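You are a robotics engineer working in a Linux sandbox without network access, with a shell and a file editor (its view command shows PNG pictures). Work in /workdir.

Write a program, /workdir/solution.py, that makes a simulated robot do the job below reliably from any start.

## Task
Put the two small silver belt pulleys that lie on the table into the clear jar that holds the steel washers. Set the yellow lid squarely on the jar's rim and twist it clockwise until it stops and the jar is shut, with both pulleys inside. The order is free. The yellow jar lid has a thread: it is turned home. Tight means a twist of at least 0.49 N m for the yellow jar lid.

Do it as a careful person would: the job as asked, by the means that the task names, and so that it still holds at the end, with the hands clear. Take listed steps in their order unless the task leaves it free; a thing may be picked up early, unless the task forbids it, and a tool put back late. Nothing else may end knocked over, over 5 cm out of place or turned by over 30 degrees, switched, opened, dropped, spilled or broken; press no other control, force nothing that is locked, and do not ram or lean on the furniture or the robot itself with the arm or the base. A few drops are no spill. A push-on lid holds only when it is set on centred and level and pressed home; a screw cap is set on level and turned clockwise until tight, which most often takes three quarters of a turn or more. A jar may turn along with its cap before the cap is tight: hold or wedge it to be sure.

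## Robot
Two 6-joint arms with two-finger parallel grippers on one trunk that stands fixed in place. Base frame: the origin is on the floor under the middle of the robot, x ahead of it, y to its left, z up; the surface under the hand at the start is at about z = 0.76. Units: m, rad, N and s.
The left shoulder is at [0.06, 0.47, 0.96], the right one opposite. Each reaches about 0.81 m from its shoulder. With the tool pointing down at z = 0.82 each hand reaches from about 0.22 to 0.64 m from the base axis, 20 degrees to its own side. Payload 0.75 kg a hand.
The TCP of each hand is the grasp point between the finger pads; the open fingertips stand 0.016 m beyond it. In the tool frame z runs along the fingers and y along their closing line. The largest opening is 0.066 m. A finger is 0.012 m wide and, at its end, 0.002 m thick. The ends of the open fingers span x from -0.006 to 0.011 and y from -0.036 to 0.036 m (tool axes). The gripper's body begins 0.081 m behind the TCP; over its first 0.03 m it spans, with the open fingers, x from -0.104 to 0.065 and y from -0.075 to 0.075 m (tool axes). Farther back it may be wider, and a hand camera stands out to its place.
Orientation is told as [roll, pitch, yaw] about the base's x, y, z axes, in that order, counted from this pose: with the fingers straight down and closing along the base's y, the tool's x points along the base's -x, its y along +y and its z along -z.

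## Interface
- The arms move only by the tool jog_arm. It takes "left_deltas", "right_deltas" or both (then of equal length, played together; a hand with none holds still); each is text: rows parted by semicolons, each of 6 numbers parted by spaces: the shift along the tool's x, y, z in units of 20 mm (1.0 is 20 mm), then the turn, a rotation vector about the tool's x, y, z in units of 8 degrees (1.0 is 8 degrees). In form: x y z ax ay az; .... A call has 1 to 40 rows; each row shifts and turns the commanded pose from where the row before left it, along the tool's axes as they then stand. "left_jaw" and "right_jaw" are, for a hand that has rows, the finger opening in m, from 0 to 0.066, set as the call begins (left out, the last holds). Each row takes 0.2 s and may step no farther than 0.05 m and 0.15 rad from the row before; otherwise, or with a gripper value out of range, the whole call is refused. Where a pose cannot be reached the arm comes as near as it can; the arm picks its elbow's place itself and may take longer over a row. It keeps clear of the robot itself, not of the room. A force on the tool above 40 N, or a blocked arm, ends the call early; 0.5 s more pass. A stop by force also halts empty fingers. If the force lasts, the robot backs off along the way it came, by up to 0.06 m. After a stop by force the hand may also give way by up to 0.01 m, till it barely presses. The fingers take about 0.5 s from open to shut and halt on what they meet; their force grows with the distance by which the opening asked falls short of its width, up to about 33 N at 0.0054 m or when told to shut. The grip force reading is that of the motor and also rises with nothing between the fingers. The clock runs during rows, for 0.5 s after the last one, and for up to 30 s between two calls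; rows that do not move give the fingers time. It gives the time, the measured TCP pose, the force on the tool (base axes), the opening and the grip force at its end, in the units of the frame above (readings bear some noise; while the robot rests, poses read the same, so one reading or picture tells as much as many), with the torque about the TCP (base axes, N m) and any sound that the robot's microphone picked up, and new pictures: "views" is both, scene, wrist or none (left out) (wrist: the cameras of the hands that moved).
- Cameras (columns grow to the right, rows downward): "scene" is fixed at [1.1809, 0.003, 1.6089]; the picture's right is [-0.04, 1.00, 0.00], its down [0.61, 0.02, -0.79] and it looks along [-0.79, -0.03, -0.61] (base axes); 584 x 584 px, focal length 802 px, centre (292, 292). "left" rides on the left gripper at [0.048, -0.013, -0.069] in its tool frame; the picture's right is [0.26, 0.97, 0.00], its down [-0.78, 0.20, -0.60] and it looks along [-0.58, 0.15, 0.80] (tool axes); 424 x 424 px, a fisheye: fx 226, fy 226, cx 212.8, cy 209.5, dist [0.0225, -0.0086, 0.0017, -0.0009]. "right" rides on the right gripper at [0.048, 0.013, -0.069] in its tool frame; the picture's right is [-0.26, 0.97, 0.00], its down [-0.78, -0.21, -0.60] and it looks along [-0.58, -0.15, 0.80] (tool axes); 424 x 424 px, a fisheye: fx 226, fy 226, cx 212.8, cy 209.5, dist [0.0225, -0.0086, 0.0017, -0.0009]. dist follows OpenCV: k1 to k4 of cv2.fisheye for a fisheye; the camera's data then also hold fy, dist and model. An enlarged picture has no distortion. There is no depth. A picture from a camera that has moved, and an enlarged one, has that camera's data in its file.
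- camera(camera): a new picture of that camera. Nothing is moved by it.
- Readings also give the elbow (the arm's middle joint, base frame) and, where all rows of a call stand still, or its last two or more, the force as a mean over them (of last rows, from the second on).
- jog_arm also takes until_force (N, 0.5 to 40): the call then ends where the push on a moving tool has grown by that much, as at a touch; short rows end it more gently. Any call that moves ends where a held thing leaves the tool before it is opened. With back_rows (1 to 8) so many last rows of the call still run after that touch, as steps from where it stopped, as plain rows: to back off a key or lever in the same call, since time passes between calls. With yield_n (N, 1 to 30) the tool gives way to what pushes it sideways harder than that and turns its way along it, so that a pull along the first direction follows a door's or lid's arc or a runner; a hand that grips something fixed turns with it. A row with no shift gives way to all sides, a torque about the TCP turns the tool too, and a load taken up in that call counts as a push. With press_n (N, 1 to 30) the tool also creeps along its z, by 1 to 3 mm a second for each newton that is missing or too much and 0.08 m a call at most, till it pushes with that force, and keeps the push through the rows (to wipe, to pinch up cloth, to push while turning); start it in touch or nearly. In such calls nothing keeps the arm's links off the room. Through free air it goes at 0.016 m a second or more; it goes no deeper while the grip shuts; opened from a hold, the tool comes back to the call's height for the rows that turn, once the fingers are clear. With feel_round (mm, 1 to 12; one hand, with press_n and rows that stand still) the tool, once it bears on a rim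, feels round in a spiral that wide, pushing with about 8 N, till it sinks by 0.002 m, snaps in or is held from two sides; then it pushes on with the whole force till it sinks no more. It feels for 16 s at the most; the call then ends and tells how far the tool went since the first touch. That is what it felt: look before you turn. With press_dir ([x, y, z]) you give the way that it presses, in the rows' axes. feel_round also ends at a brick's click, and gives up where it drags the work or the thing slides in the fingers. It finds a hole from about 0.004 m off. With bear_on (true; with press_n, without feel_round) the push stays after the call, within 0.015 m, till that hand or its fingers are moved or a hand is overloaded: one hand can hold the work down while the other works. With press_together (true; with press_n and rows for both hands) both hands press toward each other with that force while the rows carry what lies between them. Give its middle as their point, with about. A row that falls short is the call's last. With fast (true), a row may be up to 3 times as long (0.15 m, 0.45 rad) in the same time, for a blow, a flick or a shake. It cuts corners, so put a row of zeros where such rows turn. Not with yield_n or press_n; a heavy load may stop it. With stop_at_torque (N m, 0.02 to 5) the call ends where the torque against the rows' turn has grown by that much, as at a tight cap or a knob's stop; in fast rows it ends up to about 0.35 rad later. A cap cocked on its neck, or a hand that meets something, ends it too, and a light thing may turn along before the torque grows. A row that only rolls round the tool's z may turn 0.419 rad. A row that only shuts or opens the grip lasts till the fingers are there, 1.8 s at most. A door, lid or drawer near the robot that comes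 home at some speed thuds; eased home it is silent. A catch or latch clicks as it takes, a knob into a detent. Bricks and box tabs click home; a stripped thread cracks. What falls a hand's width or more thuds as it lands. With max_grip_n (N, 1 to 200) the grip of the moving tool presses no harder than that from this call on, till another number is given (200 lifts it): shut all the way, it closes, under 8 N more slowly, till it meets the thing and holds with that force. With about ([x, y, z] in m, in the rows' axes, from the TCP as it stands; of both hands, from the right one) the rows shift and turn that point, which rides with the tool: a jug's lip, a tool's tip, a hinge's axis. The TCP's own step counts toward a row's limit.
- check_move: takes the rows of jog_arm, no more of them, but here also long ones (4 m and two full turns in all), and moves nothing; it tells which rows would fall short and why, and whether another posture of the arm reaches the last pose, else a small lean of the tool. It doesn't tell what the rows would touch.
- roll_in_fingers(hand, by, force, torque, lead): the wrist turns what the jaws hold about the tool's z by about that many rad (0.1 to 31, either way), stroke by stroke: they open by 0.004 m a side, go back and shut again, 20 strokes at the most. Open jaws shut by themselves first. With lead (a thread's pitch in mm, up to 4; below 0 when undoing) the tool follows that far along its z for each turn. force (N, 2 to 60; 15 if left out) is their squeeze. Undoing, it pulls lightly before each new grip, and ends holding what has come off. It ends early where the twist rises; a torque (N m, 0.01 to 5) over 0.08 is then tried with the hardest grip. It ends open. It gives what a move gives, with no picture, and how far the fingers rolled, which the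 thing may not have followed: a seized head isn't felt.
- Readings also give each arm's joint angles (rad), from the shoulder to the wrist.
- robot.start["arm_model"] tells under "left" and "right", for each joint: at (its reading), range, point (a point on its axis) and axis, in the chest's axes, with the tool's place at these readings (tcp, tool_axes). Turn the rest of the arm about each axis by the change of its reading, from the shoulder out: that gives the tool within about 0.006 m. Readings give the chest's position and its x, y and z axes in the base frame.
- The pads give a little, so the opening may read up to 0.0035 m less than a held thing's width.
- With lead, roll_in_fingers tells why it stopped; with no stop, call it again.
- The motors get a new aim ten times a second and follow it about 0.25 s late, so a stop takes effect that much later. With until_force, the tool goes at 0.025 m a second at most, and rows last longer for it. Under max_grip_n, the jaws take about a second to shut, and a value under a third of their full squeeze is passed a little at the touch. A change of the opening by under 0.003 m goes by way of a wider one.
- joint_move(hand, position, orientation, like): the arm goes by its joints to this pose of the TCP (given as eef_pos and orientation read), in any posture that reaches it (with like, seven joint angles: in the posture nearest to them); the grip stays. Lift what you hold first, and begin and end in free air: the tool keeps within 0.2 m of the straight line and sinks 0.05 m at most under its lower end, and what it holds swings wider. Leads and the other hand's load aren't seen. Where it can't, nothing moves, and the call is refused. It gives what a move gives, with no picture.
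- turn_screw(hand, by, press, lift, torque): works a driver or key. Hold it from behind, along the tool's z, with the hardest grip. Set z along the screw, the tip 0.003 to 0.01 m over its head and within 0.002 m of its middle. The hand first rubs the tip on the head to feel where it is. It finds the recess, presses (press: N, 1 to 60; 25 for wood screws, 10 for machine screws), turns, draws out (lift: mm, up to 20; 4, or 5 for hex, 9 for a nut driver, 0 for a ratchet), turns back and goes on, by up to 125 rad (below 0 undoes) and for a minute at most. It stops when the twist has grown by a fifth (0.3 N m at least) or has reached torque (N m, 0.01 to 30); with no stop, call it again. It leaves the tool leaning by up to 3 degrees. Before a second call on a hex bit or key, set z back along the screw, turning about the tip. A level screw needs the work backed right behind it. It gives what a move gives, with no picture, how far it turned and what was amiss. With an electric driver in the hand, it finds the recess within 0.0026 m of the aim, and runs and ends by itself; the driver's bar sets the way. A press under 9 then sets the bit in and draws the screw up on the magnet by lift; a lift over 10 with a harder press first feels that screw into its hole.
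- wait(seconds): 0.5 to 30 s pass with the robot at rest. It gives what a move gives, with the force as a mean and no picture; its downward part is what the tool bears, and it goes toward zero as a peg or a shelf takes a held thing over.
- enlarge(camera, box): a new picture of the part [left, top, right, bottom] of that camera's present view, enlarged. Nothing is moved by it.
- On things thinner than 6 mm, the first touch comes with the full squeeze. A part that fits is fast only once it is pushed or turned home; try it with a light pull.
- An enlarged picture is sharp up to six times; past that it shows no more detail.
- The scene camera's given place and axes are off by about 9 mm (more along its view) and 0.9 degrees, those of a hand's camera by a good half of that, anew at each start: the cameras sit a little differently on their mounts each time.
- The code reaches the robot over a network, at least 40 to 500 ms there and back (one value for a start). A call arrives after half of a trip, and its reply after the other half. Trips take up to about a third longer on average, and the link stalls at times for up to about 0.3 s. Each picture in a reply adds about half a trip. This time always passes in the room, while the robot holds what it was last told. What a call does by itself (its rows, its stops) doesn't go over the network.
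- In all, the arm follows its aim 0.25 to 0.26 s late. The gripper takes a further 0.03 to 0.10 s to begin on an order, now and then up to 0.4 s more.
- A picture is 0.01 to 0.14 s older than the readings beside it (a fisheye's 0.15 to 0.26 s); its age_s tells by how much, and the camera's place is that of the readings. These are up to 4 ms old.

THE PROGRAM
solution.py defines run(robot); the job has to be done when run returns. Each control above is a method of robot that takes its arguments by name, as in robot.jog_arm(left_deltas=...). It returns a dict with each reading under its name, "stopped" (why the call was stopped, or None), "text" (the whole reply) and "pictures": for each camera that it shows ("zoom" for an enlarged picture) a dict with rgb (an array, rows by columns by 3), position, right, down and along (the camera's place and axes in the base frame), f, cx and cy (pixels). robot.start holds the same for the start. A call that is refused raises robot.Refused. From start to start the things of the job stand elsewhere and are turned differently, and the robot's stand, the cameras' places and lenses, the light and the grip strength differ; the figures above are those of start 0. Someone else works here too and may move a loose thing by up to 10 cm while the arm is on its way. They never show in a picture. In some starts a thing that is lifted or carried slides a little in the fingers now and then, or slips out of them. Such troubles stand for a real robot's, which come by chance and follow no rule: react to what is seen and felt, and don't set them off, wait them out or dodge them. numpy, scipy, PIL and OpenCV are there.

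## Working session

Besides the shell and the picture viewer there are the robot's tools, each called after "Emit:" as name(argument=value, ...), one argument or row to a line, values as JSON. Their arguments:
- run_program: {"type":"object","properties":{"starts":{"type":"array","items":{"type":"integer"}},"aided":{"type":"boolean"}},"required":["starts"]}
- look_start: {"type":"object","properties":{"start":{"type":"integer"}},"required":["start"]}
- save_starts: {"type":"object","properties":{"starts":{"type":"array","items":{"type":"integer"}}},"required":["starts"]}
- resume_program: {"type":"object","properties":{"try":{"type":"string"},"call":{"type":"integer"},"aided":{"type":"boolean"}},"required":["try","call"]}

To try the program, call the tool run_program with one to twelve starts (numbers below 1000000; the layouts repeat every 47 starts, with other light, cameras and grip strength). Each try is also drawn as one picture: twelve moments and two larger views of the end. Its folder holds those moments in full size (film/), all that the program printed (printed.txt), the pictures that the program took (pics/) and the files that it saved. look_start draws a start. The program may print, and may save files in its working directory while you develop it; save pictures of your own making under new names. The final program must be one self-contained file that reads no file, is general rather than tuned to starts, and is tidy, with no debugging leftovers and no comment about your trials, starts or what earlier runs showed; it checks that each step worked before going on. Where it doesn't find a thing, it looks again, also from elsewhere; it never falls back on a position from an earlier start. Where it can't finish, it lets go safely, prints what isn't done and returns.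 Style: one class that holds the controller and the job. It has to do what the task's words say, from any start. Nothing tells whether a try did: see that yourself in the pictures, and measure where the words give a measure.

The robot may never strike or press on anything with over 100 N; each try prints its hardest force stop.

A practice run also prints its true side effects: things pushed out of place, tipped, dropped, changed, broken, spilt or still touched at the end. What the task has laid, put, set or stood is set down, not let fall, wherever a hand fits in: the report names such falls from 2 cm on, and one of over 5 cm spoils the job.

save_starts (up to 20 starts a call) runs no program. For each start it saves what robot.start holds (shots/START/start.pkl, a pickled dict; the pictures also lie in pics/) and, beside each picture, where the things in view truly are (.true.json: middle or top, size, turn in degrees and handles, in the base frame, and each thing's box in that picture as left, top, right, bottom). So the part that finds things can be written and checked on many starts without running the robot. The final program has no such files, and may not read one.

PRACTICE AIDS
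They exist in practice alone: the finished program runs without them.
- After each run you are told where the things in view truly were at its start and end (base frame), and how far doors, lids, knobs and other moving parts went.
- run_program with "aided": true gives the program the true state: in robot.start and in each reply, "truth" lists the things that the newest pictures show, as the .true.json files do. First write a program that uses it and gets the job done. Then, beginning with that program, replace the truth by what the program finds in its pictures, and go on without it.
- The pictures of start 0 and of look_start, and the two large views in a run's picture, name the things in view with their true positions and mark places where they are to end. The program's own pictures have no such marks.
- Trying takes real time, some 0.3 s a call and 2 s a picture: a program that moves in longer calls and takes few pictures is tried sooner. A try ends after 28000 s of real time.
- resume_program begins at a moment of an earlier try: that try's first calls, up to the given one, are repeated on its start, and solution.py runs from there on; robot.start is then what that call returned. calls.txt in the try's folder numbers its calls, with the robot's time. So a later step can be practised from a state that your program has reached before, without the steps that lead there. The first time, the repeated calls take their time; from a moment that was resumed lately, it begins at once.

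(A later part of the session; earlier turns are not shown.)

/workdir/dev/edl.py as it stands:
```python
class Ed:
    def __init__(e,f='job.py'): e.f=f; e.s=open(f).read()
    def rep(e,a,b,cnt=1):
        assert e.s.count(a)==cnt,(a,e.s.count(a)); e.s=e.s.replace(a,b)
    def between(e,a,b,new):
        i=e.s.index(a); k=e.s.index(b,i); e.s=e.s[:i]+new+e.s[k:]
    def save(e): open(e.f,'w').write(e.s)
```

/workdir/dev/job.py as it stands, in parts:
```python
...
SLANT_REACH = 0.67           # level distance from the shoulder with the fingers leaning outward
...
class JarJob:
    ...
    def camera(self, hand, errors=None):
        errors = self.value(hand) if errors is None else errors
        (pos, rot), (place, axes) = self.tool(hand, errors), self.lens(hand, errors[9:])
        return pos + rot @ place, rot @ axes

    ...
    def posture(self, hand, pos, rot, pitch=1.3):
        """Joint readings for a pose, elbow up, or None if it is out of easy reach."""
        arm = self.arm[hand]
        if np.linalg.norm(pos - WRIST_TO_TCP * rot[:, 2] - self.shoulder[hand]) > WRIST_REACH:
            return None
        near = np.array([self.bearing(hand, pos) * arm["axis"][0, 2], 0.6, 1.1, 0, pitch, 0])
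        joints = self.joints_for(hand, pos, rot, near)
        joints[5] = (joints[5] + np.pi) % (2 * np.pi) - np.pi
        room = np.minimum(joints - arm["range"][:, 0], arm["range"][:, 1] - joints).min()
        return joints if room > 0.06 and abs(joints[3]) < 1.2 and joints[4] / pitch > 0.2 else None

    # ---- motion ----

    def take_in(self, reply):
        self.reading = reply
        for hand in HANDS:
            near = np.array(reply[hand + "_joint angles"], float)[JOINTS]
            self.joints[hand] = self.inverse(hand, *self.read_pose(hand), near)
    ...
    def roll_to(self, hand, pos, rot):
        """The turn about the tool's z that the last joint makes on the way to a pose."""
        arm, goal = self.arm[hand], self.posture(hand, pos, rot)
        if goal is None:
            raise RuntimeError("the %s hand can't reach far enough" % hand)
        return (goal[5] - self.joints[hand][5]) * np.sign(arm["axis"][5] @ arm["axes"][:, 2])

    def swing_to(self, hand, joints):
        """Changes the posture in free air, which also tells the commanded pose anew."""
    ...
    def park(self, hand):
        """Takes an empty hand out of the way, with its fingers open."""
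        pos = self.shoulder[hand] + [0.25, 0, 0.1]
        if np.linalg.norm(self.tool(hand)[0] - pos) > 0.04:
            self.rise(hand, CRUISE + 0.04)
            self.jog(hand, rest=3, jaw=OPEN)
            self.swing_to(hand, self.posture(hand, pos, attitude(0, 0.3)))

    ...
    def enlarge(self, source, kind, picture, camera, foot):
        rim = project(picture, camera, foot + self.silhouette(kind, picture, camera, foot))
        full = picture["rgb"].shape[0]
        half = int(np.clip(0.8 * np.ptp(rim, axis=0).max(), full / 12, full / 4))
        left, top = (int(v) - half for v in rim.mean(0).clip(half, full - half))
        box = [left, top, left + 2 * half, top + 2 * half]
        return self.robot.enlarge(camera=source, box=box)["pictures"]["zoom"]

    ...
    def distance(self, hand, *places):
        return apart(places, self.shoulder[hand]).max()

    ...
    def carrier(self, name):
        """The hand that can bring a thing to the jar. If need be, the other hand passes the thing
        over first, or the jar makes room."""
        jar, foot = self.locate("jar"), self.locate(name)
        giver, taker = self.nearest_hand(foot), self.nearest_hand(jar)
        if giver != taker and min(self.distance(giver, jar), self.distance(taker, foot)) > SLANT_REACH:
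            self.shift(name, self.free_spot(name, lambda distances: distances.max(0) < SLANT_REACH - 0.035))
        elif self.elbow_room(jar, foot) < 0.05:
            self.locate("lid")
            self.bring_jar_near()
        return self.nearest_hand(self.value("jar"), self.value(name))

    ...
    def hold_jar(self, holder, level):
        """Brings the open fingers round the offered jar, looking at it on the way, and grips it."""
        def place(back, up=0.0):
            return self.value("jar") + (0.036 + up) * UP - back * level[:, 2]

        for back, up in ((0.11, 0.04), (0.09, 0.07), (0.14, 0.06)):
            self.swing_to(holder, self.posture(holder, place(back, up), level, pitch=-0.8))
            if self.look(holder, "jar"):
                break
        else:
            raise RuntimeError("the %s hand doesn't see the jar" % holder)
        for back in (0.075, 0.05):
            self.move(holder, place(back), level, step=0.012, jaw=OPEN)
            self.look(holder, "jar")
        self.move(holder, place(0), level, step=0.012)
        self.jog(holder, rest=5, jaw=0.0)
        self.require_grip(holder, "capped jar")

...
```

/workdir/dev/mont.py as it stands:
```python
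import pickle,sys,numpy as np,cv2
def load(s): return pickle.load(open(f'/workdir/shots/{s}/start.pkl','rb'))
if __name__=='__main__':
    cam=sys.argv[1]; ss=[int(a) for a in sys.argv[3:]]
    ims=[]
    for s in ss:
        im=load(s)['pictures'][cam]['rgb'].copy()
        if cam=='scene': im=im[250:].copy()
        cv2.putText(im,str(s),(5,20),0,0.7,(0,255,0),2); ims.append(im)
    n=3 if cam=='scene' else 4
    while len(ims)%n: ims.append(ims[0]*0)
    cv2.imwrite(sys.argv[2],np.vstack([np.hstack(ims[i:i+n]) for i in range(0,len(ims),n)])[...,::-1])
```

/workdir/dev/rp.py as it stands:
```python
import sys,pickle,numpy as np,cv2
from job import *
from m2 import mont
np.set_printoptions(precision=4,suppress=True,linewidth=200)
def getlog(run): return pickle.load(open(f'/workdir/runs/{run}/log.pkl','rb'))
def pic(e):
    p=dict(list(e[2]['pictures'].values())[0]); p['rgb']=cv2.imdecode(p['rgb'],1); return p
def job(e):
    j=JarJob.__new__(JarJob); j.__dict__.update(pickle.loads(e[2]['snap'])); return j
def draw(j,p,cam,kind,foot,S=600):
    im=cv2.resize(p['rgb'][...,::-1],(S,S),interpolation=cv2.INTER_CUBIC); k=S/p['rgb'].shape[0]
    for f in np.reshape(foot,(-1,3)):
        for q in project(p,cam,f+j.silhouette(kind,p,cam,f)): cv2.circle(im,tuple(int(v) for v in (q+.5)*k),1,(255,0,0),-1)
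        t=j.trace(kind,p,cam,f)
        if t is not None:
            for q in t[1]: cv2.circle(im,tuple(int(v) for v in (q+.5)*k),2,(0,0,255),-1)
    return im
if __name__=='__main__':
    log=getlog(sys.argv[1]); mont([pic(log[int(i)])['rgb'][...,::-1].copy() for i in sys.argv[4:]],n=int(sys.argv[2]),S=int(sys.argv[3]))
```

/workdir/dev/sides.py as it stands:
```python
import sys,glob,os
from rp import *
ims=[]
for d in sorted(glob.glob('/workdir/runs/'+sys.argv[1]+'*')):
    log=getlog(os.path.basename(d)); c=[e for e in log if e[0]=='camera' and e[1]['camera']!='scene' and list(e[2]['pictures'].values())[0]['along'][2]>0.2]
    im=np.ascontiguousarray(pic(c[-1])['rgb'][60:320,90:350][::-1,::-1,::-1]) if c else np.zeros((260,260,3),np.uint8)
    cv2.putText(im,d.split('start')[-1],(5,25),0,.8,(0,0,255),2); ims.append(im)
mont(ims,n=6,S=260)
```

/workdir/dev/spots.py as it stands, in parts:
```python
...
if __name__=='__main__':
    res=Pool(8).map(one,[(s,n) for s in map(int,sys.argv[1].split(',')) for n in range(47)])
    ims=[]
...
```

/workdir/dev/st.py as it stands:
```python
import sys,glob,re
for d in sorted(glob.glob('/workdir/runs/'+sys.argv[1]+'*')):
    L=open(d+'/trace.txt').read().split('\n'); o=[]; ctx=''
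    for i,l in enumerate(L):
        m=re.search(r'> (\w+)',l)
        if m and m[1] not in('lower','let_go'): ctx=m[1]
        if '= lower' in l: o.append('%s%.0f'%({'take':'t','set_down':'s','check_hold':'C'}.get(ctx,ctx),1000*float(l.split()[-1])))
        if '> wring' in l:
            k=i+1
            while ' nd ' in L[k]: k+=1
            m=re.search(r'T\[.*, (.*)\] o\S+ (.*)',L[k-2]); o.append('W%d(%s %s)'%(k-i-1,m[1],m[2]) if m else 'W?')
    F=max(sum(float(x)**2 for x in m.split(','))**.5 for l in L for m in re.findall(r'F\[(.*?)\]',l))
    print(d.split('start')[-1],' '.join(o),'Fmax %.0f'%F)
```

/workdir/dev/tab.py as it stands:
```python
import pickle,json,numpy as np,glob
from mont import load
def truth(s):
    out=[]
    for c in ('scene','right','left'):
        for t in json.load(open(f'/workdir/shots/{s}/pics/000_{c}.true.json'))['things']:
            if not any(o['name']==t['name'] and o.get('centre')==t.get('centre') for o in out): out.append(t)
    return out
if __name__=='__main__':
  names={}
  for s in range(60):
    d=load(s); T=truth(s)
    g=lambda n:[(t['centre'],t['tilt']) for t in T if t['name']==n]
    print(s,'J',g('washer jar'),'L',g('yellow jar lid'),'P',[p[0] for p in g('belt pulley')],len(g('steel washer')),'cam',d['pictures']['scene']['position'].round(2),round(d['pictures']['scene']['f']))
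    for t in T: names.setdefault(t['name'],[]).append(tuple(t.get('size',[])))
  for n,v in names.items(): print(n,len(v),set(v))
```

```bash
cd /workdir/dev; python3 - <<'E'
from edl import *
e=Ed()
e.rep('''        over first, or the jar makes room."""''','''        over first, or the jar makes room. After a failure a hand doesn't stretch as far."""''')
e.rep('''        if giver != taker and min(self.distance(giver, jar), self.distance(taker, foot)) > SLANT_REACH:
''','''        reach = SLANT_REACH - 0.03 if self.detour else SLANT_REACH
        if giver != taker and min(self.distance(giver, jar), self.distance(taker, foot)) > reach:
''')
e.save()
s=open('spots.py').read()
s=s.replace("for n in range(47)]","for n in (map(int,sys.argv[3:]) if sys.argv[3:] else range(47))]")
open('spots.py','w').write(s)
E
python3 spots.py 0 1000 14 27 39 42 43; python3 fake.py 7 all 18; cat job.py wrap.py > ../solution.py
```

```text
0 14 jar [0.608 0.4  ]->[0.573 0.525] in35 edge146 [] 
0 27 fir [0.472 0.195]->[0.462 0.02 ] in-20 edge130 sec [0.468 0.113]->[0.463 0.018] in0 edge131 jar [ 0.52  -0.037]->[0.42  0.088] in-46 edge88 [] 
0 39 jar [ 0.392 -0.026]->[ 0.417 -0.081] in-16 edge85 [] 
0 42 jar [0.364 0.071]->[0.459 0.146] in-11 edge177 lid [ 0.46 -0.12]->[ 0.43  -0.045] in7 edge148 [] 
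0 43 jar [ 0.365 -0.03 ]->[ 0.4  -0.15] in-62 edge68 [] 
7 18 moved sec [0.4  0.18] l:fir10 l:sec0 l:jar20 (8cm) r:lid0 l:lid30 l:jar0 q6 -1.4 l:jar20 (8cm) Trouble: the lid is out of the right hand's reach
```

View /workdir/dev/m.png

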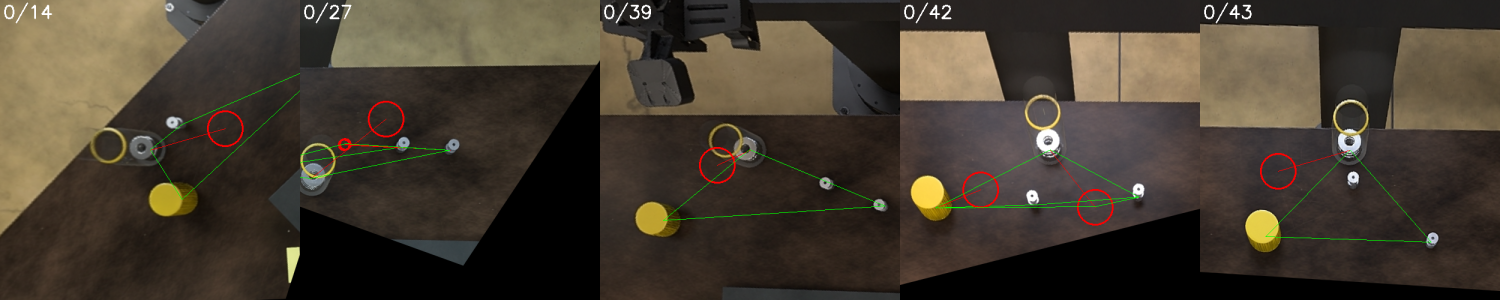

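Emit:
run_program(
  starts=[231,230,202,215,227,200,222,234,194,225,278,223],
)

```text
start 231: the program ran to its end; ended at 295 s after 295 calls; force stops 0; side effects: none; picture: runs/028_start231/film.png
truly, at the start (base frame, m): belt pulley middle [0.519, 0.106, 0.768], turned 127.0 degrees; washer jar middle [0.365, -0.03, 0.808], turned 177.0 degrees; belt pulley middle [0.422, -0.024, 0.768], turned 129.0 degrees; steel washer middle [0.364, -0.03, 0.774], turned -123.0 degrees; steel washer middle [0.365, -0.03, 0.771], turned -143.0 degrees; steel washer middle [0.364, -0.03, 0.768], turned -163.0 degrees; steel washer middle [0.365, -0.03, 0.765], turned 177.0 degrees; yellow jar lid middle [0.51, -0.17, 0.775], turned -90.0 degrees; flat usb plug middle [0.666, 0.656, 0.764], turned -5.0 degrees
truly, at the end (base frame, m): belt pulley middle [0.368, -0.028, 0.783], turned 116.0 degrees; washer jar middle [0.367, -0.03, 0.808], turned -170.0 degrees; belt pulley middle [0.361, -0.042, 0.788], turned 158.0 degrees
truly, parts that move: cardboard box lid turns from 0 (shut) to 150 (open) degrees: -0 at the start, -0 to -0 on the way, -0 at the end; home button slides from 0 (shut) to 2 (open) mm: -0 at the start, -0 to -0 on the way, -0 at the end
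Done: both pulleys are in the jar and its lid is tight.

start 230: the program ran to its end; ended at 423 s after 334 calls; force stops 0; side effects: none; picture: runs/028_start230/film.png
truly, at the start (base frame, m): belt pulley middle [0.455, 0.045, 0.768], turned 166.0 degrees; washer jar middle [0.364, 0.071, 0.808], turned -147.0 degrees; belt pulley middle [0.443, 0.22, 0.768], turned 142.0 degrees; steel washer middle [0.363, 0.07, 0.774], turned -87.0 degrees; steel washer middle [0.364, 0.071, 0.771], turned -107.0 degrees; steel washer middle [0.364, 0.071, 0.765], turned -147.0 degrees; yellow jar lid middle [0.46, -0.12, 0.775], turned -90.0 degrees
truly, at the end (base frame, m): belt pulley middle [0.37, 0.09, 0.785], turned -99.0 degrees; washer jar middle [0.369, 0.075, 0.808], turned -144.0 degrees; belt pulley middle [0.367, 0.072, 0.783], turned 162.0 degrees; marker pen middle [0.61, -0.4, 0.769], turned -78.0 degrees; sponge middle [0.62, -0.57, 0.776]; yellow jar lid middle [0.369, 0.075, 0.845], turned 12.0 degrees
truly, parts that move: cardboard box lid turns from 0 (shut) to 150 (open) degrees: -0 at the start, -0 to -0 on the way, -0 at the end
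Trouble: lost sight of the first pulley
Done: both pulleys are in the jar and its lid is tight.

start 202: the program ran to its end; ended at 321 s after 276 calls; force stops 0; side effects: none; picture: runs/028_start202/film.png
truly, at the start (base frame, m): belt pulley middle [0.454, 0.709, 0.768], turned -102.0 degrees; washer jar middle [0.608, 0.4, 0.808], turned 110.0 degrees; belt pulley middle [0.566, 0.453, 0.768], turned 44.0 degrees
truly, at the end (base frame, m): belt pulley middle [0.613, 0.395, 0.784], turned -113.0 degrees; washer jar middle [0.606, 0.399, 0.808], turned 114.0 degrees; belt pulley middle [0.596, 0.396, 0.784], turned 89.0 degrees; yellow jar lid middle [0.606, 0.399, 0.845], turned 55.0 degrees; steel washer middle [0.606, 0.399, 0.774], turned 173.0 degrees; steel washer middle [0.606, 0.398, 0.771], turned 153.0 degrees; steel washer middle [0.606, 0.399, 0.768], turned 133.0 degrees; steel washer middle [0.606, 0.398, 0.765], turned 113.0 degrees
truly, parts that move: cardboard box lid turns from 0 (shut) to 150 (open) degrees: -0 at the start, -0 to -0 on the way, -0 at the end; control box power switch turns from -9 (shut) to 9 (open) degrees: 9 at the start, 9 to 9 on the way, 9 at the end
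Done: both pulleys are in the jar and its lid is tight.

start 215: the program ran to its end; ended at 384 s after 352 calls; force stops 0; side effects: none; picture: runs/028_start215/film.png
truly, at the start (base frame, m): belt pulley middle [0.472, 0.195, 0.768], turned 28.0 degrees; washer jar middle [0.52, -0.037, 0.808], turned 113.0 degrees; belt pulley middle [0.468, 0.113, 0.768], turned 65.0 degrees; steel washer middle [0.52, -0.036, 0.774], turned 173.0 degrees; yellow jar lid middle [0.51, -0.17, 0.775], turned -90.0 degrees; steel washer middle [0.52, -0.037, 0.771], turned 153.0 degrees; steel washer middle [0.52, -0.036, 0.768], turned 133.0 degrees; steel washer middle [0.52, -0.037, 0.765], turned 113.0 degrees
truly, at the end (base frame, m): belt pulley middle [0.528, -0.023, 0.795], turned 69.0 degrees; washer jar middle [0.519, -0.034, 0.808], turned 109.0 degrees; belt pulley middle [0.52, -0.031, 0.784], turned 95.0 degrees
truly, parts that move: cardboard box lid turns from 0 (shut) to 150 (open) degrees: -0 at the start, -0 to -0 on the way, -0 at the end
Done: both pulleys are in the jar and its lid is tight.

start 227: the program ran to its end; ended at 294 s after 291 calls; force stops 0; side effects: none; picture: runs/028_start227/film.png
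truly, at the start (base frame, m): belt pulley middle [0.485, 0.199, 0.768], turned -152.0 degrees; washer jar middle [0.392, -0.026, 0.808], turned 76.0 degrees; belt pulley middle [0.449, 0.109, 0.768], turned -116.0 degrees; steel washer middle [0.392, -0.025, 0.774], turned 137.0 degrees; steel washer middle [0.392, -0.026, 0.771], turned 116.0 degrees; steel washer middle [0.392, -0.025, 0.768], turned 96.0 degrees; steel washer middle [0.392, -0.026, 0.765], turned 76.0 degrees; yellow jar lid middle [0.51, -0.17, 0.775], turned -90.0 degrees
truly, at the end (base frame, m): belt pulley middle [0.396, -0.027, 0.783], turned -162.0 degrees; washer jar middle [0.394, -0.025, 0.808], turned 74.0 degrees; belt pulley middle [0.389, -0.012, 0.787], turned -141.0 degrees
truly, parts that move: cardboard box lid turns from 0 (shut) to 150 (open) degrees: -0 at the start, -0 to -0 on the way, -0 at the end
Done: both pulleys are in the jar and its lid is tight.

start 200: the program ran to its end; ended at 428 s after 360 calls; force stops 0; side effects: none; picture: runs/028_start200/film.png
truly, at the start (base frame, m): belt pulley middle [0.541, 0.188, 0.768], turned 104.0 degrees; washer jar middle [0.475, -0.084, 0.808], turned 110.0 degrees; belt pulley middle [0.358, 0.172, 0.768], turned -15.0 degrees; yellow jar lid middle [0.46, -0.17, 0.775], turned -90.0 degrees; steel washer middle [0.475, -0.083, 0.774], turned 170.0 degrees; steel washer middle [0.475, -0.083, 0.768], turned 130.0 degrees; yellow sticky flag middle [0.635, 0.148, 0.777], turned 85.0 degrees; eraser middle [0.6, -0.32, 0.766], turned -110.0 degrees; yellow sticky flag middle [0.699, 0.131, 0.779], turned 178.0 degrees
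truly, at the end (base frame, m): belt pulley middle [0.476, -0.079, 0.783], turned 164.0 degrees; washer jar middle [0.478, -0.083, 0.808], turned 110.0 degrees; belt pulley middle [0.484, -0.097, 0.784], turned 27.0 degrees; marker pen middle [0.61, -0.45, 0.769], turned -78.0 degrees; eraser middle [0.6, -0.32, 0.766], turned -110.0 degrees; sponge middle [0.62, -0.62, 0.776]
truly, parts that move: cardboard box lid turns from 0 (shut) to 150 (open) degrees: -0 at the start, -0 to -0 on the way, -0 at the end; control box power switch turns from -9 (shut) to 9 (open) degrees: 9 at the start, 9 to 9 on the way, 9 at the end
Done: both pulleys are in the jar and its lid is tight.

start 222: the program ran to its end; ended at 313 s after 282 calls; force stops 0; side effects: none; picture: runs/028_start222/film.png
truly, at the start (base frame, m): belt pulley middle [0.497, 0.08, 0.768], turned -52.0 degrees; washer jar middle [0.456, -0.007, 0.808], turned 158.0 degrees; belt pulley middle [0.425, 0.142, 0.768], turned -135.0 degrees; yellow jar lid middle [0.41, -0.17, 0.775], turned -90.0 degrees; steel washer middle [0.455, -0.007, 0.774], turned -142.0 degrees; steel washer middle [0.456, -0.007, 0.771], turned -162.0 degrees; steel washer middle [0.455, -0.007, 0.768], turned 178.0 degrees; steel washer middle [0.456, -0.007, 0.765], turned 158.0 degrees; yellow sticky flag middle [0.585, 0.148, 0.777], turned 85.0 degrees
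truly, at the end (base frame, m): belt pulley middle [0.474, -0.008, 0.784], turned 91.0 degrees; washer jar middle [0.459, -0.009, 0.808], turned 157.0 degrees; belt pulley middle [0.454, -0.005, 0.783], turned -168.0 degrees; marker pen middle [0.56, -0.45, 0.769], turned -78.0 degrees; eraser middle [0.55, -0.32, 0.766], turned -110.0 degrees; sponge middle [0.57, -0.62, 0.776]
truly, parts that move: cardboard box lid turns from 0 (shut) to 150 (open) degrees: -0 at the start, -0 to -0 on the way, -0 at the end; control box power switch turns from -9 (shut) to 9 (open) degrees: 9 at the start, 9 to 9 on the way, 9 at the end
Done: both pulleys are in the jar and its lid is tight.

start 234: the program ran to its end; ended at 349 s after 333 calls; force stops 0; side effects: none; picture: runs/028_start234/film.png
truly, at the start (base frame, m): belt pulley middle [0.426, 0.159, 0.768], turned -79.0 degrees; washer jar middle [0.483, -0.008, 0.808], turned -42.0 degrees; belt pulley middle [0.408, 0.205, 0.768], turned -72.0 degrees; steel washer middle [0.484, -0.009, 0.774], turned 18.0 degrees; steel washer middle [0.483, -0.008, 0.771], turned -2.0 degrees; steel washer middle [0.484, -0.009, 0.768], turned -22.0 degrees; steel washer middle [0.483, -0.008, 0.765], turned -42.0 degrees; yellow jar lid middle [0.56, -0.12, 0.775], turned -90.0 degrees
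truly, at the end (base frame, m): belt pulley middle [0.467, -0.011, 0.784], turned 14.0 degrees; washer jar middle [0.482, -0.01, 0.808], turned -40.0 degrees; belt pulley middle [0.489, -0.003, 0.784], turned -43.0 degrees
Done: both pulleys are in the jar and its lid is tight.

start 194: the program ran to its end; ended at 274 s after 241 calls; force stops 0; side effects: none; picture: runs/028_start194/film.png
truly, at the start (base frame, m): belt pulley middle [0.501, 0.19, 0.768], turned 95.0 degrees; washer jar middle [0.34, 0.004, 0.808], turned -134.0 degrees; belt pulley middle [0.433, 0.04, 0.768], turned -84.0 degrees; yellow jar lid middle [0.46, -0.17, 0.775], turned -90.0 degrees; steel washer middle [0.339, 0.003, 0.774], turned -74.0 degrees; steel washer middle [0.34, 0.004, 0.771], turned -94.0 degrees; steel washer middle [0.339, 0.003, 0.768], turned -114.0 degrees; steel washer middle [0.34, 0.004, 0.765], turned -134.0 degrees; yellow sticky flag middle [0.635, 0.148, 0.777], turned 85.0 degrees; yellow sticky flag middle [0.699, 0.131, 0.779], turned 178.0 degrees; white block middle [0.735, 0.356, 0.883]; eraser middle [0.6, -0.32, 0.766], turned -110.0 degrees; yellow sticky flag middle [0.674, -0.118, 0.76], turned 138.0 degrees; cardboard box lid middle [0.761, 0.354, 0.874], turned to -0.0 degrees (shut 0.0, open 150.0)
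truly, at the end (base frame, m): belt pulley middle [0.351, -0.004, 0.784], turned 54.0 degrees; washer jar middle [0.338, 0.004, 0.808], turned -135.0 degrees; marker pen middle [0.61, -0.45, 0.769], turned -78.0 degrees; eraser middle [0.6, -0.32, 0.766], turned -110.0 degrees; sponge middle [0.62, -0.62, 0.776]
truly, parts that move: cardboard box lid turns from 0 (shut) to 150 (open) degrees: -0 at the start, -0 to -0 on the way, -0 at the end; self test button slides from 0 (shut) to 2 (open) mm: -0 at the start, -0 to -0 on the way, -0 at the end; control box power switch turns from -9 (shut) to 9 (open) degrees: 9 at the start, 9 to 9 on the way, 9 at the end
Trouble: lost sight of the second pulley
Done: both pulleys are in the jar and its lid is tight.

start 225: the program ran to its end; ended at 316 s after 285 calls; force stops 0; side effects: none; picture: runs/028_start225/film.png
truly, at the start (base frame, m): belt pulley middle [0.447, 0.197, 0.768], turned 34.0 degrees; washer jar middle [0.388, 0.034, 0.808], turned -49.0 degrees; belt pulley middle [0.519, 0.171, 0.768], turned 168.0 degrees; steel washer middle [0.389, 0.033, 0.774], turned 11.0 degrees; steel washer middle [0.388, 0.034, 0.771], turned -9.0 degrees; steel washer middle [0.389, 0.033, 0.768], turned -29.0 degrees; steel washer middle [0.388, 0.034, 0.765], turned -49.0 degrees; yellow jar lid middle [0.51, -0.17, 0.775], turned -90.0 degrees
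truly, at the end (base frame, m): belt pulley middle [0.39, 0.033, 0.783], turned 10.0 degrees; washer jar middle [0.388, 0.034, 0.808], turned -51.0 degrees; belt pulley middle [0.396, 0.029, 0.798], turned 150.0 degrees
truly, parts that move: cardboard box lid turns from 0 (shut) to 150 (open) degrees: -0 at the start, -0 to -0 on the way, -0 at the end; control box power switch turns from -9 (shut) to 9 (open) degrees: 9 at the start, 9 to 9 on the way, 9 at the end
Done: both pulleys are in the jar and its lid is tight.

start 278: the program ran to its end; ended at 294 s after 288 calls; force stops 0; side effects: none; picture: runs/028_start278/film.png
truly, at the start (base frame, m): belt pulley middle [0.519, 0.106, 0.768], turned 127.0 degrees; washer jar middle [0.365, -0.03, 0.808], turned 177.0 degrees; belt pulley middle [0.422, -0.024, 0.768], turned 129.0 degrees; steel washer middle [0.364, -0.03, 0.774], turned -123.0 degrees; yellow jar lid middle [0.51, -0.17, 0.775], turned -90.0 degrees; flat usb plug middle [0.666, 0.656, 0.764], turned -5.0 degrees
truly, at the end (base frame, m): belt pulley middle [0.367, -0.025, 0.784], turned 106.0 degrees; washer jar middle [0.367, -0.029, 0.808], turned 177.0 degrees; belt pulley middle [0.356, -0.039, 0.784], turned 131.0 degrees; marker pen middle [0.66, -0.45, 0.769], turned -78.0 degrees
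truly, parts that move: cardboard box lid turns from 0 (shut) to 150 (open) degrees: -0 at the start, -0 to -0 on the way, -0 at the end; home button slides from 0 (shut) to 2 (open) mm: -0 at the start, -0 to -0 on the way, -0 at the end; clear button slides from 0 (shut) to 2 (open) mm: -0 at the start, -0 to -0 on the way, -0 at the end; control box power switch turns from -9 (shut) to 9 (open) degrees: 9 at the start, 9 to 9 on the way, 9 at the end
Done: both pulleys are in the jar and its lid is tight.

start 223: the program ran to its end; ended at 224 s after 212 calls; force stops 0; side effects: none; picture: runs/028_start223/film.png
truly, at the start (base frame, m): belt pulley middle [0.536, -0.7, 0.768], turned 85.0 degrees; washer jar middle [0.473, -0.75, 0.808], turned -44.0 degrees; belt pulley middle [0.501, -0.506, 0.768], turned 163.0 degrees
truly, at the end (base frame, m): belt pulley middle [0.464, -0.749, 0.8], turned 168.0 degrees; washer jar middle [0.47, -0.75, 0.808], turned -44.0 degrees; belt pulley middle [0.469, -0.751, 0.784], turned 113.0 degrees; yellow jar lid middle [0.47, -0.75, 0.845], turned -36.0 degrees; steel washer middle [0.472, -0.752, 0.774], turned 16.0 degrees; steel washer middle [0.471, -0.751, 0.771], turned -4.0 degrees; steel washer middle [0.472, -0.752, 0.768], turned -24.0 degrees; steel washer middle [0.471, -0.751, 0.765], turned -44.0 degrees
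truly, parts that move: cardboard box lid turns from 0 (shut) to 150 (open) degrees: -0 at the start, -0 to -0 on the way, -0 at the end; control box power switch turns from -9 (shut) to 9 (open) degrees: 9 at the start, 9 to 9 on the way, 9 at the end; home button slides from 0 (shut) to 2 (open) mm: -0 at the start, -0 to -0 on the way, -0 at the end
Done: both pulleys are in the jar and its lid is tight.
```

```bash
cd /workdir/dev; cp job.py job_028.py; python3 st.py 028; grep -h "##\|!!" ../runs/028_*/trace.txt | cut -c1-150; python3 sides.py 028
```

```text
194 t0 t-0 t-1 t-0 t-1 C0 C12 t-1 W15(0.88 -0.66) s17 Fmax 29
200 t-0 s21 t-1 t1 t0 s19 t-2 t-2 t-1 s21 t-0 C-0 C12 t-0 W14(0.81 -0.74) s17 t0 s19 Fmax 28
202 t1 t-0 t1 t0 t-1 s18 t-0 C0 C12 t1 W12(0.89 -0.71) s17 t-1 s19 Fmax 29
215 t-2 s21 t-1 t-1 t0 s21 t-1 t0 t0 s20 t-2 C-0 C12 t0 W18(0.86 -0.72) s17 t1 s36 Fmax 29
222 t-1 t-1 t-0 t1 t-1 s22 t-1 C-0 C13 t1 W11(0.92 -0.71) s17 t0 s33 Fmax 29
223 t0 t-1 t-1 t0 t-1 C-1 C12 t0 W10(0.83 -0.73) s17 Fmax 28
225 t-0 t0 t0 t-1 t-1 s19 t-0 C0 C12 t0 W14(0.81 -0.7) s17 t-1 s20 Fmax 28
227 t-1 t-1 t-1 t0 t1 s20 t-3 C-0 C11 t-1 W18(0.89 -0.67) s17 t-0 s19 Fmax 29
230 t0 s19 t-1 t-0 t-1 t-1 t0 s19 t-0 C1 C12 t0 W16(0.88 -0.62) s16 t-3 s20 Fmax 27
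231 t1 t-0 t1 s19 t-0 t-1 t-0 C0 C12 t-0 W18(0.94 -0.71) s17 t-0 s20 Fmax 27
234 t0 t-1 t-0 t-1 t0 s21 t-2 s20 t-1 C-0 C14 t-0 W12(0.91 -0.74) s17 t-0 s18 Fmax 29
278 t-1 t-0 t-0 s19 t-1 t-2 t0 C0 C12 t-1 W13(0.89 -0.7) s17 t0 s20 Fmax 27
 67  67.9 !! take RuntimeError('lost sight of the second pulley')
 67  67.9 !! fetch RuntimeError('lost sight of the second pulley')
 67  67.9 !! stow RuntimeError('lost sight of the second pulley')
 60  71.0 !! take RuntimeError('lost sight of the first pulley')
 60  71.0 !! fetch RuntimeError('lost sight of the first pulley')
 60  71.0 !! stow RuntimeError('lost sight of the first pulley')
```

View /workdir/dev/m.png

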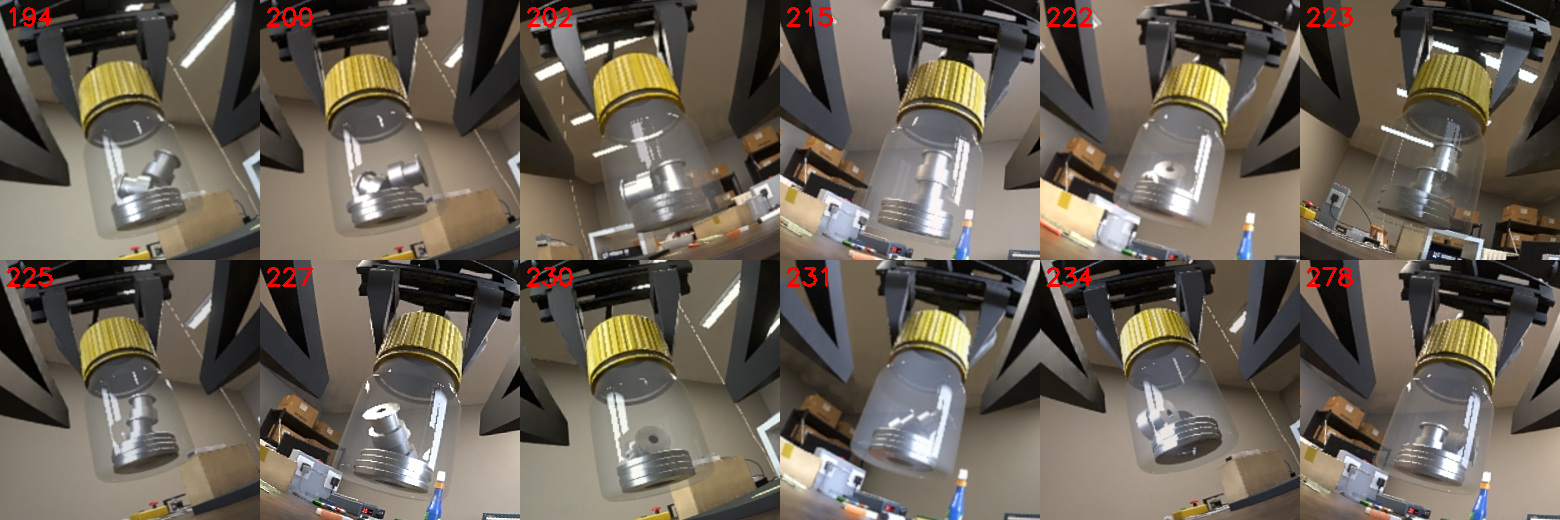

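```bash
cd /workdir; for s in 215 222; do echo == $s; sed -n '/> put_back/,$p' runs/028_start$s/trace.txt | sed -n '/= lower/,$p' | cut -c1-190; done
```

```text
== 215
      = lower 0.0006083631476233586
       [ 0.451  -0.1158  0.8565] z[17.7 16.6] F[-4.2, -5.6, 5.2] T[-0.06, 0.24, 0.01] o0.0521
338 367.1 > set_down right [ 0.5161 -0.0409  0.7605] 0.018
339 368.3    mv r err [-1.4  0.2 -4.4] [ 0.4496 -0.1156  0.8713] z[17.2 16.3] F[1.2, -0.6, -11.7] T[0.33, -0.23, -0.09] o0.0521
340 371.0    mv r err [-2.1  0.5 -2. ] [ 0.5119 -0.0425  0.8737] z[17.4 16.4] F[-17.2, -15.8, -1.2] T[0.16, -0.37, -0.03] o0.0512
341 372.0    mv r err [0.5 2.5 4.8] [ 0.5145 -0.0406  0.8736] z[18.  17.4] F[0.6, 2.4, 9.8] T[0.05, -0.33, 0.0] o0.0512
341 372.0 > lower right [ 0.514  -0.043   0.8378]
342 372.9    nd r [ 0.6  2.1 35.7] lag 8.5 [ 0.5147 -0.0409  0.8734] z[18.1 17.5] F[4.7, 5.5, 12.7] T[0.08, 0.18, 0.07] o0.0512 -0.01
343 373.6    nd r [ 0.5  2.2 35.6] lag 13.0 [ 0.5146 -0.0408  0.8734] z[18.2 17.5] F[-8.9, -6.5, 12.3] T[0.28, -0.28, 0.02] o0.0512 0.0
344 374.4    nd r  lag 3.9 [ 0.5127 -0.0426  0.8733] z[17.8 17. ] F[-13.7, -9.9, 5.8] T[0.38, -0.37, 0.0] o0.0512 -0.02
      = lower 0.03556988331594724
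344 374.4 > let_go right 0.066
       [ 0.5126 -0.0422  0.8738] z[17.6 17.1] F[-5.4, -4.1, -1.0] T[0.14, -0.35, -0.01] o0.0658
346 378.2    mv r err [-0.3  0.1 -1.7] [ 0.5123 -0.0421  0.9033] z[17.5 17.1] F[-1.1, -1.0, -7.5] T[0.23, -0.31, -0.02] o0.0658
347 379.4    mv r err [ 0.6 -0.3 -1.4] [ 0.4931 -0.0634  0.9236] z[10.6 10. ] F[-17.9, -15.1, -3.6] T[0.26, -0.3, -0.03] o0.0658
349 379.4    see r jar zoom  True [ 0.5164 -0.0385  0.7605] rel [ 0.4  2.5 -0.2]
349 379.4 > recover
350 380.9    mv r err [ 0.6 -1.8 -0.7] [ 0.4937 -0.0652  0.9443] z[10.5 10. ] F[-1.1, 0.2, -9.2] T[0.3, -0.21, -0.01] o0.0658
== 222
      = lower 0.0004747177765496158
       [ 0.4334 -0.0941  0.856 ] z[12.6 14.9] F[1.3, 1.9, 7.3] T[-0.33, 0.29, 0.1] o0.0520
268 296.1 > set_down right [ 0.4613 -0.012   0.7603] 0.018
269 297.8    mv r err [-0.5 -1.2 -4.5] [ 0.433  -0.0953  0.8707] z[12.3 14.6] F[1.6, 3.2, -9.0] T[-0.19, 0.07, 0.02] o0.0520
270 299.4    mv r err [ 0.1 -0.2 -4.7] [ 0.4604 -0.0135  0.8705] z[12.7 14.4] F[-14.9, -18.2, 0.3] T[0.29, -0.11, 0.0] o0.0520
271 300.5    mv r err [2.5 2.4 2.1] [ 0.4628 -0.0109  0.8703] z[13.4 15.1] F[9.0, 10.4, 15.6] T[-0.45, 0.21, 0.11] o0.0520
271 300.5 > lower right [ 0.4604 -0.0133  0.8372]
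272 301.3    nd r [ 2.4  2.4 33.1] lag 6.1 [ 0.4627 -0.0108  0.8703] z[13.5 15. ] F[9.8, 10.1, 16.9] T[-0.28, 0.13, 0.06] o0.0520 0.03
273 302.2    nd r [ 2.2  2.  33. ] lag 10.7 [ 0.4625 -0.0112  0.8702] z[13.5 15.1] F[8.4, 8.1, 15.4] T[0.4, -0.2, 0.04] o0.0520 -0.02
274 303.1    nd r  lag 1.0 [ 0.4609 -0.0133  0.8699] z[13.  14.5] F[1.9, 0.3, 8.4] T[0.51, -0.26, -0.02] o0.0520 -0.01
      = lower 0.03303033202411787
274 303.1 > let_go right 0.066
       [ 0.4568 -0.0166  0.8612] z[11.9 13.6] F[-2.4, -3.0, 2.5] T[0.19, -0.26, -0.03] o0.0658
276 306.4    mv r err [-0.7 -0.7 -5.7] [ 0.4561 -0.0173  0.8993] z[11.9 13.3] F[2.3, 1.1, -9.1] T[0.18, -0.27, -0.03] o0.0658
277 307.7    mv r err [ 1.  -1.  -6.2] [ 0.441  -0.0374  0.9188] z[ 9.7 11. ] F[15.8, 19.1, -2.7] T[0.18, -0.27, -0.04] o0.0658
279 307.7    see r jar zoom  True [ 0.4621 -0.0124  0.7602] rel [ 0.9 -0.3 -0.2]
279 307.7 > recover
280 309.4    mv r err [ 0.2  0.4 -4.2] [ 0.4411 -0.037   0.9408] z[ 9.6 11. ] F[0.9, 3.1, -8.1] T[0.21, -0.14, -0.02] o0.0658
```

```bash
cd /workdir; cat > solution.py <<'E'
from PIL import Image
import numpy as np
def run(robot):
    ims=[]
    for cam in ("scene","right"):
        o=robot.camera(camera=cam); ims.append(Image.fromarray(o["pictures"][cam]["rgb"]).resize((500,500)))
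        for t in o.get("truth",[]):
            if t["name"] in ("washer jar","yellow jar lid"):
                print(cam,t)
                if cam=="scene" and t["name"]=="washer jar": b=t["box"]
    cx,cy=(b[0]+b[2])//2,(b[1]+b[3])//2-20
    o=robot.enlarge(camera="scene",box=[int(max(0,cx-60)),int(max(0,cy-60)),int(min(584,cx+60)),int(min(584,cy+60))]); ims.append(Image.fromarray(o["pictures"]["zoom"]["rgb"]).resize((500,500)))
    Image.fromarray(np.hstack(ims)).save("view.png")
E
sed -n 268,274p runs/028_start222/calls.txt; sed -n 338,343p runs/028_start215/calls.txt
```

```text
268 296.1 s jog_arm
269 297.8 s jog_arm
270 299.4 s jog_arm
271 300.5 s jog_arm
272 301.3 s jog_arm
273 302.2 s jog_arm
274 303.1 s jog_arm
338 367.1 s jog_arm
339 368.3 s jog_arm
340 371.0 s jog_arm
341 372.0 s jog_arm
342 372.9 s jog_arm
343 373.6 s jog_arm
```

Emit:
resume_program(
  try="028_start222",
  call=270,
  aided=true,
)

```text
start 222: the program crashed; ended at 300 s after 1 calls; force stops 0; side effects: jar/cap is still touched; picture: runs/029_start222/film.png
truly, at the start (base frame, m): belt pulley middle [0.497, 0.08, 0.768], turned -52.0 degrees; washer jar middle [0.456, -0.007, 0.808], turned 158.0 degrees; belt pulley middle [0.425, 0.142, 0.768], turned -135.0 degrees; yellow jar lid middle [0.41, -0.17, 0.775], turned -90.0 degrees; steel washer middle [0.455, -0.007, 0.774], turned -142.0 degrees; steel washer middle [0.456, -0.007, 0.771], turned -162.0 degrees; steel washer middle [0.455, -0.007, 0.768], turned 178.0 degrees; steel washer middle [0.456, -0.007, 0.765], turned 158.0 degrees; yellow sticky flag middle [0.585, 0.148, 0.777], turned 85.0 degrees
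truly, at the end (base frame, m): belt pulley middle [0.473, -0.009, 0.785], turned 91.0 degrees; washer jar middle [0.457, -0.009, 0.808], turned 157.0 degrees; belt pulley middle [0.453, -0.006, 0.783], turned -166.0 degrees; yellow jar lid middle [0.457, -0.009, 0.845], turned 12.0 degrees; steel washer middle [0.455, -0.008, 0.775], turned -145.0 degrees; steel washer middle [0.457, -0.008, 0.772], turned -165.0 degrees; steel washer middle [0.456, -0.008, 0.769], turned 175.0 degrees; steel washer middle [0.457, -0.009, 0.766], turned 155.0 degrees; yellow sticky flag middle [0.585, 0.148, 0.777], turned 85.0 degrees; yellow sticky flag middle [0.624, -0.118, 0.76], turned 138.0 degrees; yellow sticky flag middle [0.649, 0.131, 0.779], turned 178.0 degrees; black board middle [0.684, 0.123, 0.768], turned -92.0 degrees; small screwdriver middle [0.663, -0.194, 0.767], turned -53.0 degrees; driver bit middle [0.729, -0.199, 0.763], turned -88.0 degrees; sticky note pad middle [0.71, -0.239, 0.769], turned -70.0 degrees; yellow pencil middle [0.763, -0.226, 0.764], turned -92.0 degrees
truly, parts that move: cardboard box lid turns from 0 (shut) to 150 (open) degrees: -0 at the start, -0 to -0 on the way, -0 at the end
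scene {'name': 'washer jar', 'centre': [0.457, -0.009, 0.808], 'size': [0.058, 0.058, 0.096], 'yaw': 157.0, 'tilt': 1, 'foot_top_z': [0.76, 0.857]}
Traceback (most recent call last):
  File "solution.py", line 10, in run
    if cam=="scene" and t["name"]=="washer jar": b=t["box"]
                                                   ~^^^^^^^
KeyError: 'box'
```

Emit:
resume_program(
  try="028_start215",
  call=340,
  aided=true,
)

```text
start 215: the program crashed; ended at 371 s after 1 calls; force stops 0; side effects: jar/cap is still touched; picture: runs/030_start215/film.png
truly, at the start (base frame, m): belt pulley middle [0.472, 0.195, 0.768], turned 28.0 degrees; washer jar middle [0.52, -0.037, 0.808], turned 113.0 degrees; belt pulley middle [0.468, 0.113, 0.768], turned 65.0 degrees; steel washer middle [0.52, -0.036, 0.774], turned 173.0 degrees; yellow jar lid middle [0.51, -0.17, 0.775], turned -90.0 degrees; steel washer middle [0.52, -0.037, 0.771], turned 153.0 degrees; steel washer middle [0.52, -0.036, 0.768], turned 133.0 degrees; steel washer middle [0.52, -0.037, 0.765], turned 113.0 degrees
truly, at the end (base frame, m): belt pulley middle [0.527, -0.024, 0.795], turned 69.0 degrees; washer jar middle [0.518, -0.034, 0.808], turned 109.0 degrees; belt pulley middle [0.519, -0.032, 0.784], turned 94.0 degrees; yellow jar lid middle [0.518, -0.034, 0.845], turned -2.0 degrees; steel washer middle [0.518, -0.033, 0.775], turned 168.0 degrees; steel washer middle [0.518, -0.034, 0.772], turned 148.0 degrees; steel washer middle [0.518, -0.033, 0.769], turned 128.0 degrees; steel washer middle [0.518, -0.034, 0.766], turned 108.0 degrees; yellow sticky flag middle [0.724, -0.118, 0.76], turned 138.0 degrees; yellow sticky flag middle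 [0.685, 0.148, 0.777], turned 85.0 degrees; yellow sticky flag middle [0.749, 0.131, 0.779], turned 178.0 degrees; small screwdriver middle [0.763, -0.194, 0.767], turned -53.0 degrees; eraser middle [0.65, -0.32, 0.766], turned -110.0 degrees; black board middle [0.784, 0.123, 0.768], turned -92.0 degrees; driver bit middle [0.829, -0.199, 0.763], turned -88.0 degrees; sticky note pad middle [0.81, -0.24, 0.769], turned -70.0 degrees
truly, parts that move: cardboard box lid turns from 0 (shut) to 150 (open) degrees: -0 at the start, -0 to -0 on the way, -0 at the end
scene {'name': 'washer jar', 'centre': [0.518, -0.034, 0.808], 'size': [0.058, 0.058, 0.096], 'yaw': 109.0, 'tilt': 0, 'foot_top_z': [0.76, 0.856]}
Traceback (most recent call last):
  File "solution.py", line 10, in run
    if cam=="scene" and t["name"]=="washer jar": b=t["box"]
                                                   ~^^^^^^^
KeyError: 'box'
```

```bash
cd /workdir/dev; python3 - <<'E'
from edl import *
e=Ed()
e.rep('''        return joints if room > 0.06 and abs(joints[3]) < 1.2 and joints[4] / pitch > 0.2 else None
''','''        return joints if room > 0.06 and abs(joints[3]) < 1.2 and joints[4] / pitch > 0.2 else None

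    def require_posture(self, hand, pos, rot, **options):
        joints = self.posture(hand, pos, rot, **options)
        if joints is None:
            raise RuntimeError("the %s hand can't reach far enough" % hand)
        return joints
''')
e.rep('''        arm, goal = self.arm[hand], self.posture(hand, pos, rot)
        if goal is None:
            raise RuntimeError("the %s hand can't reach far enough" % hand)
''','''        arm, goal = self.arm[hand], self.require_posture(hand, pos, rot)
''')
e.rep("self.swing_to(hand, self.posture(","self.swing_to(hand, self.require_posture(")
e.rep("self.swing_to(holder, self.posture(","self.swing_to(holder, self.require_posture(")
e.save()
import numpy as np
r=np.random.default_rng(5); L=r.permutation(47); print([int(l+47*r.integers(100,21000)) for l in L])
E
python3 fake.py 0 err; cat job.py wrap.py > ../solution.py
```

```text
[204315, 523327, 323921, 294417, 796625, 155206, 315542, 121372, 151090, 280748, 690808, 573991, 445301, 171262, 789494, 790333, 236080, 63342, 318831, 148104, 790425, 515068, 502802, 290104, 502112, 955006, 236711, 759182, 18975, 312950, 921413, 860559, 88974, 832801, 834665, 449952, 366037, 967699, 938917, 669905, 397013, 211176, 924552, 268709, 550981, 667437, 240586]
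```

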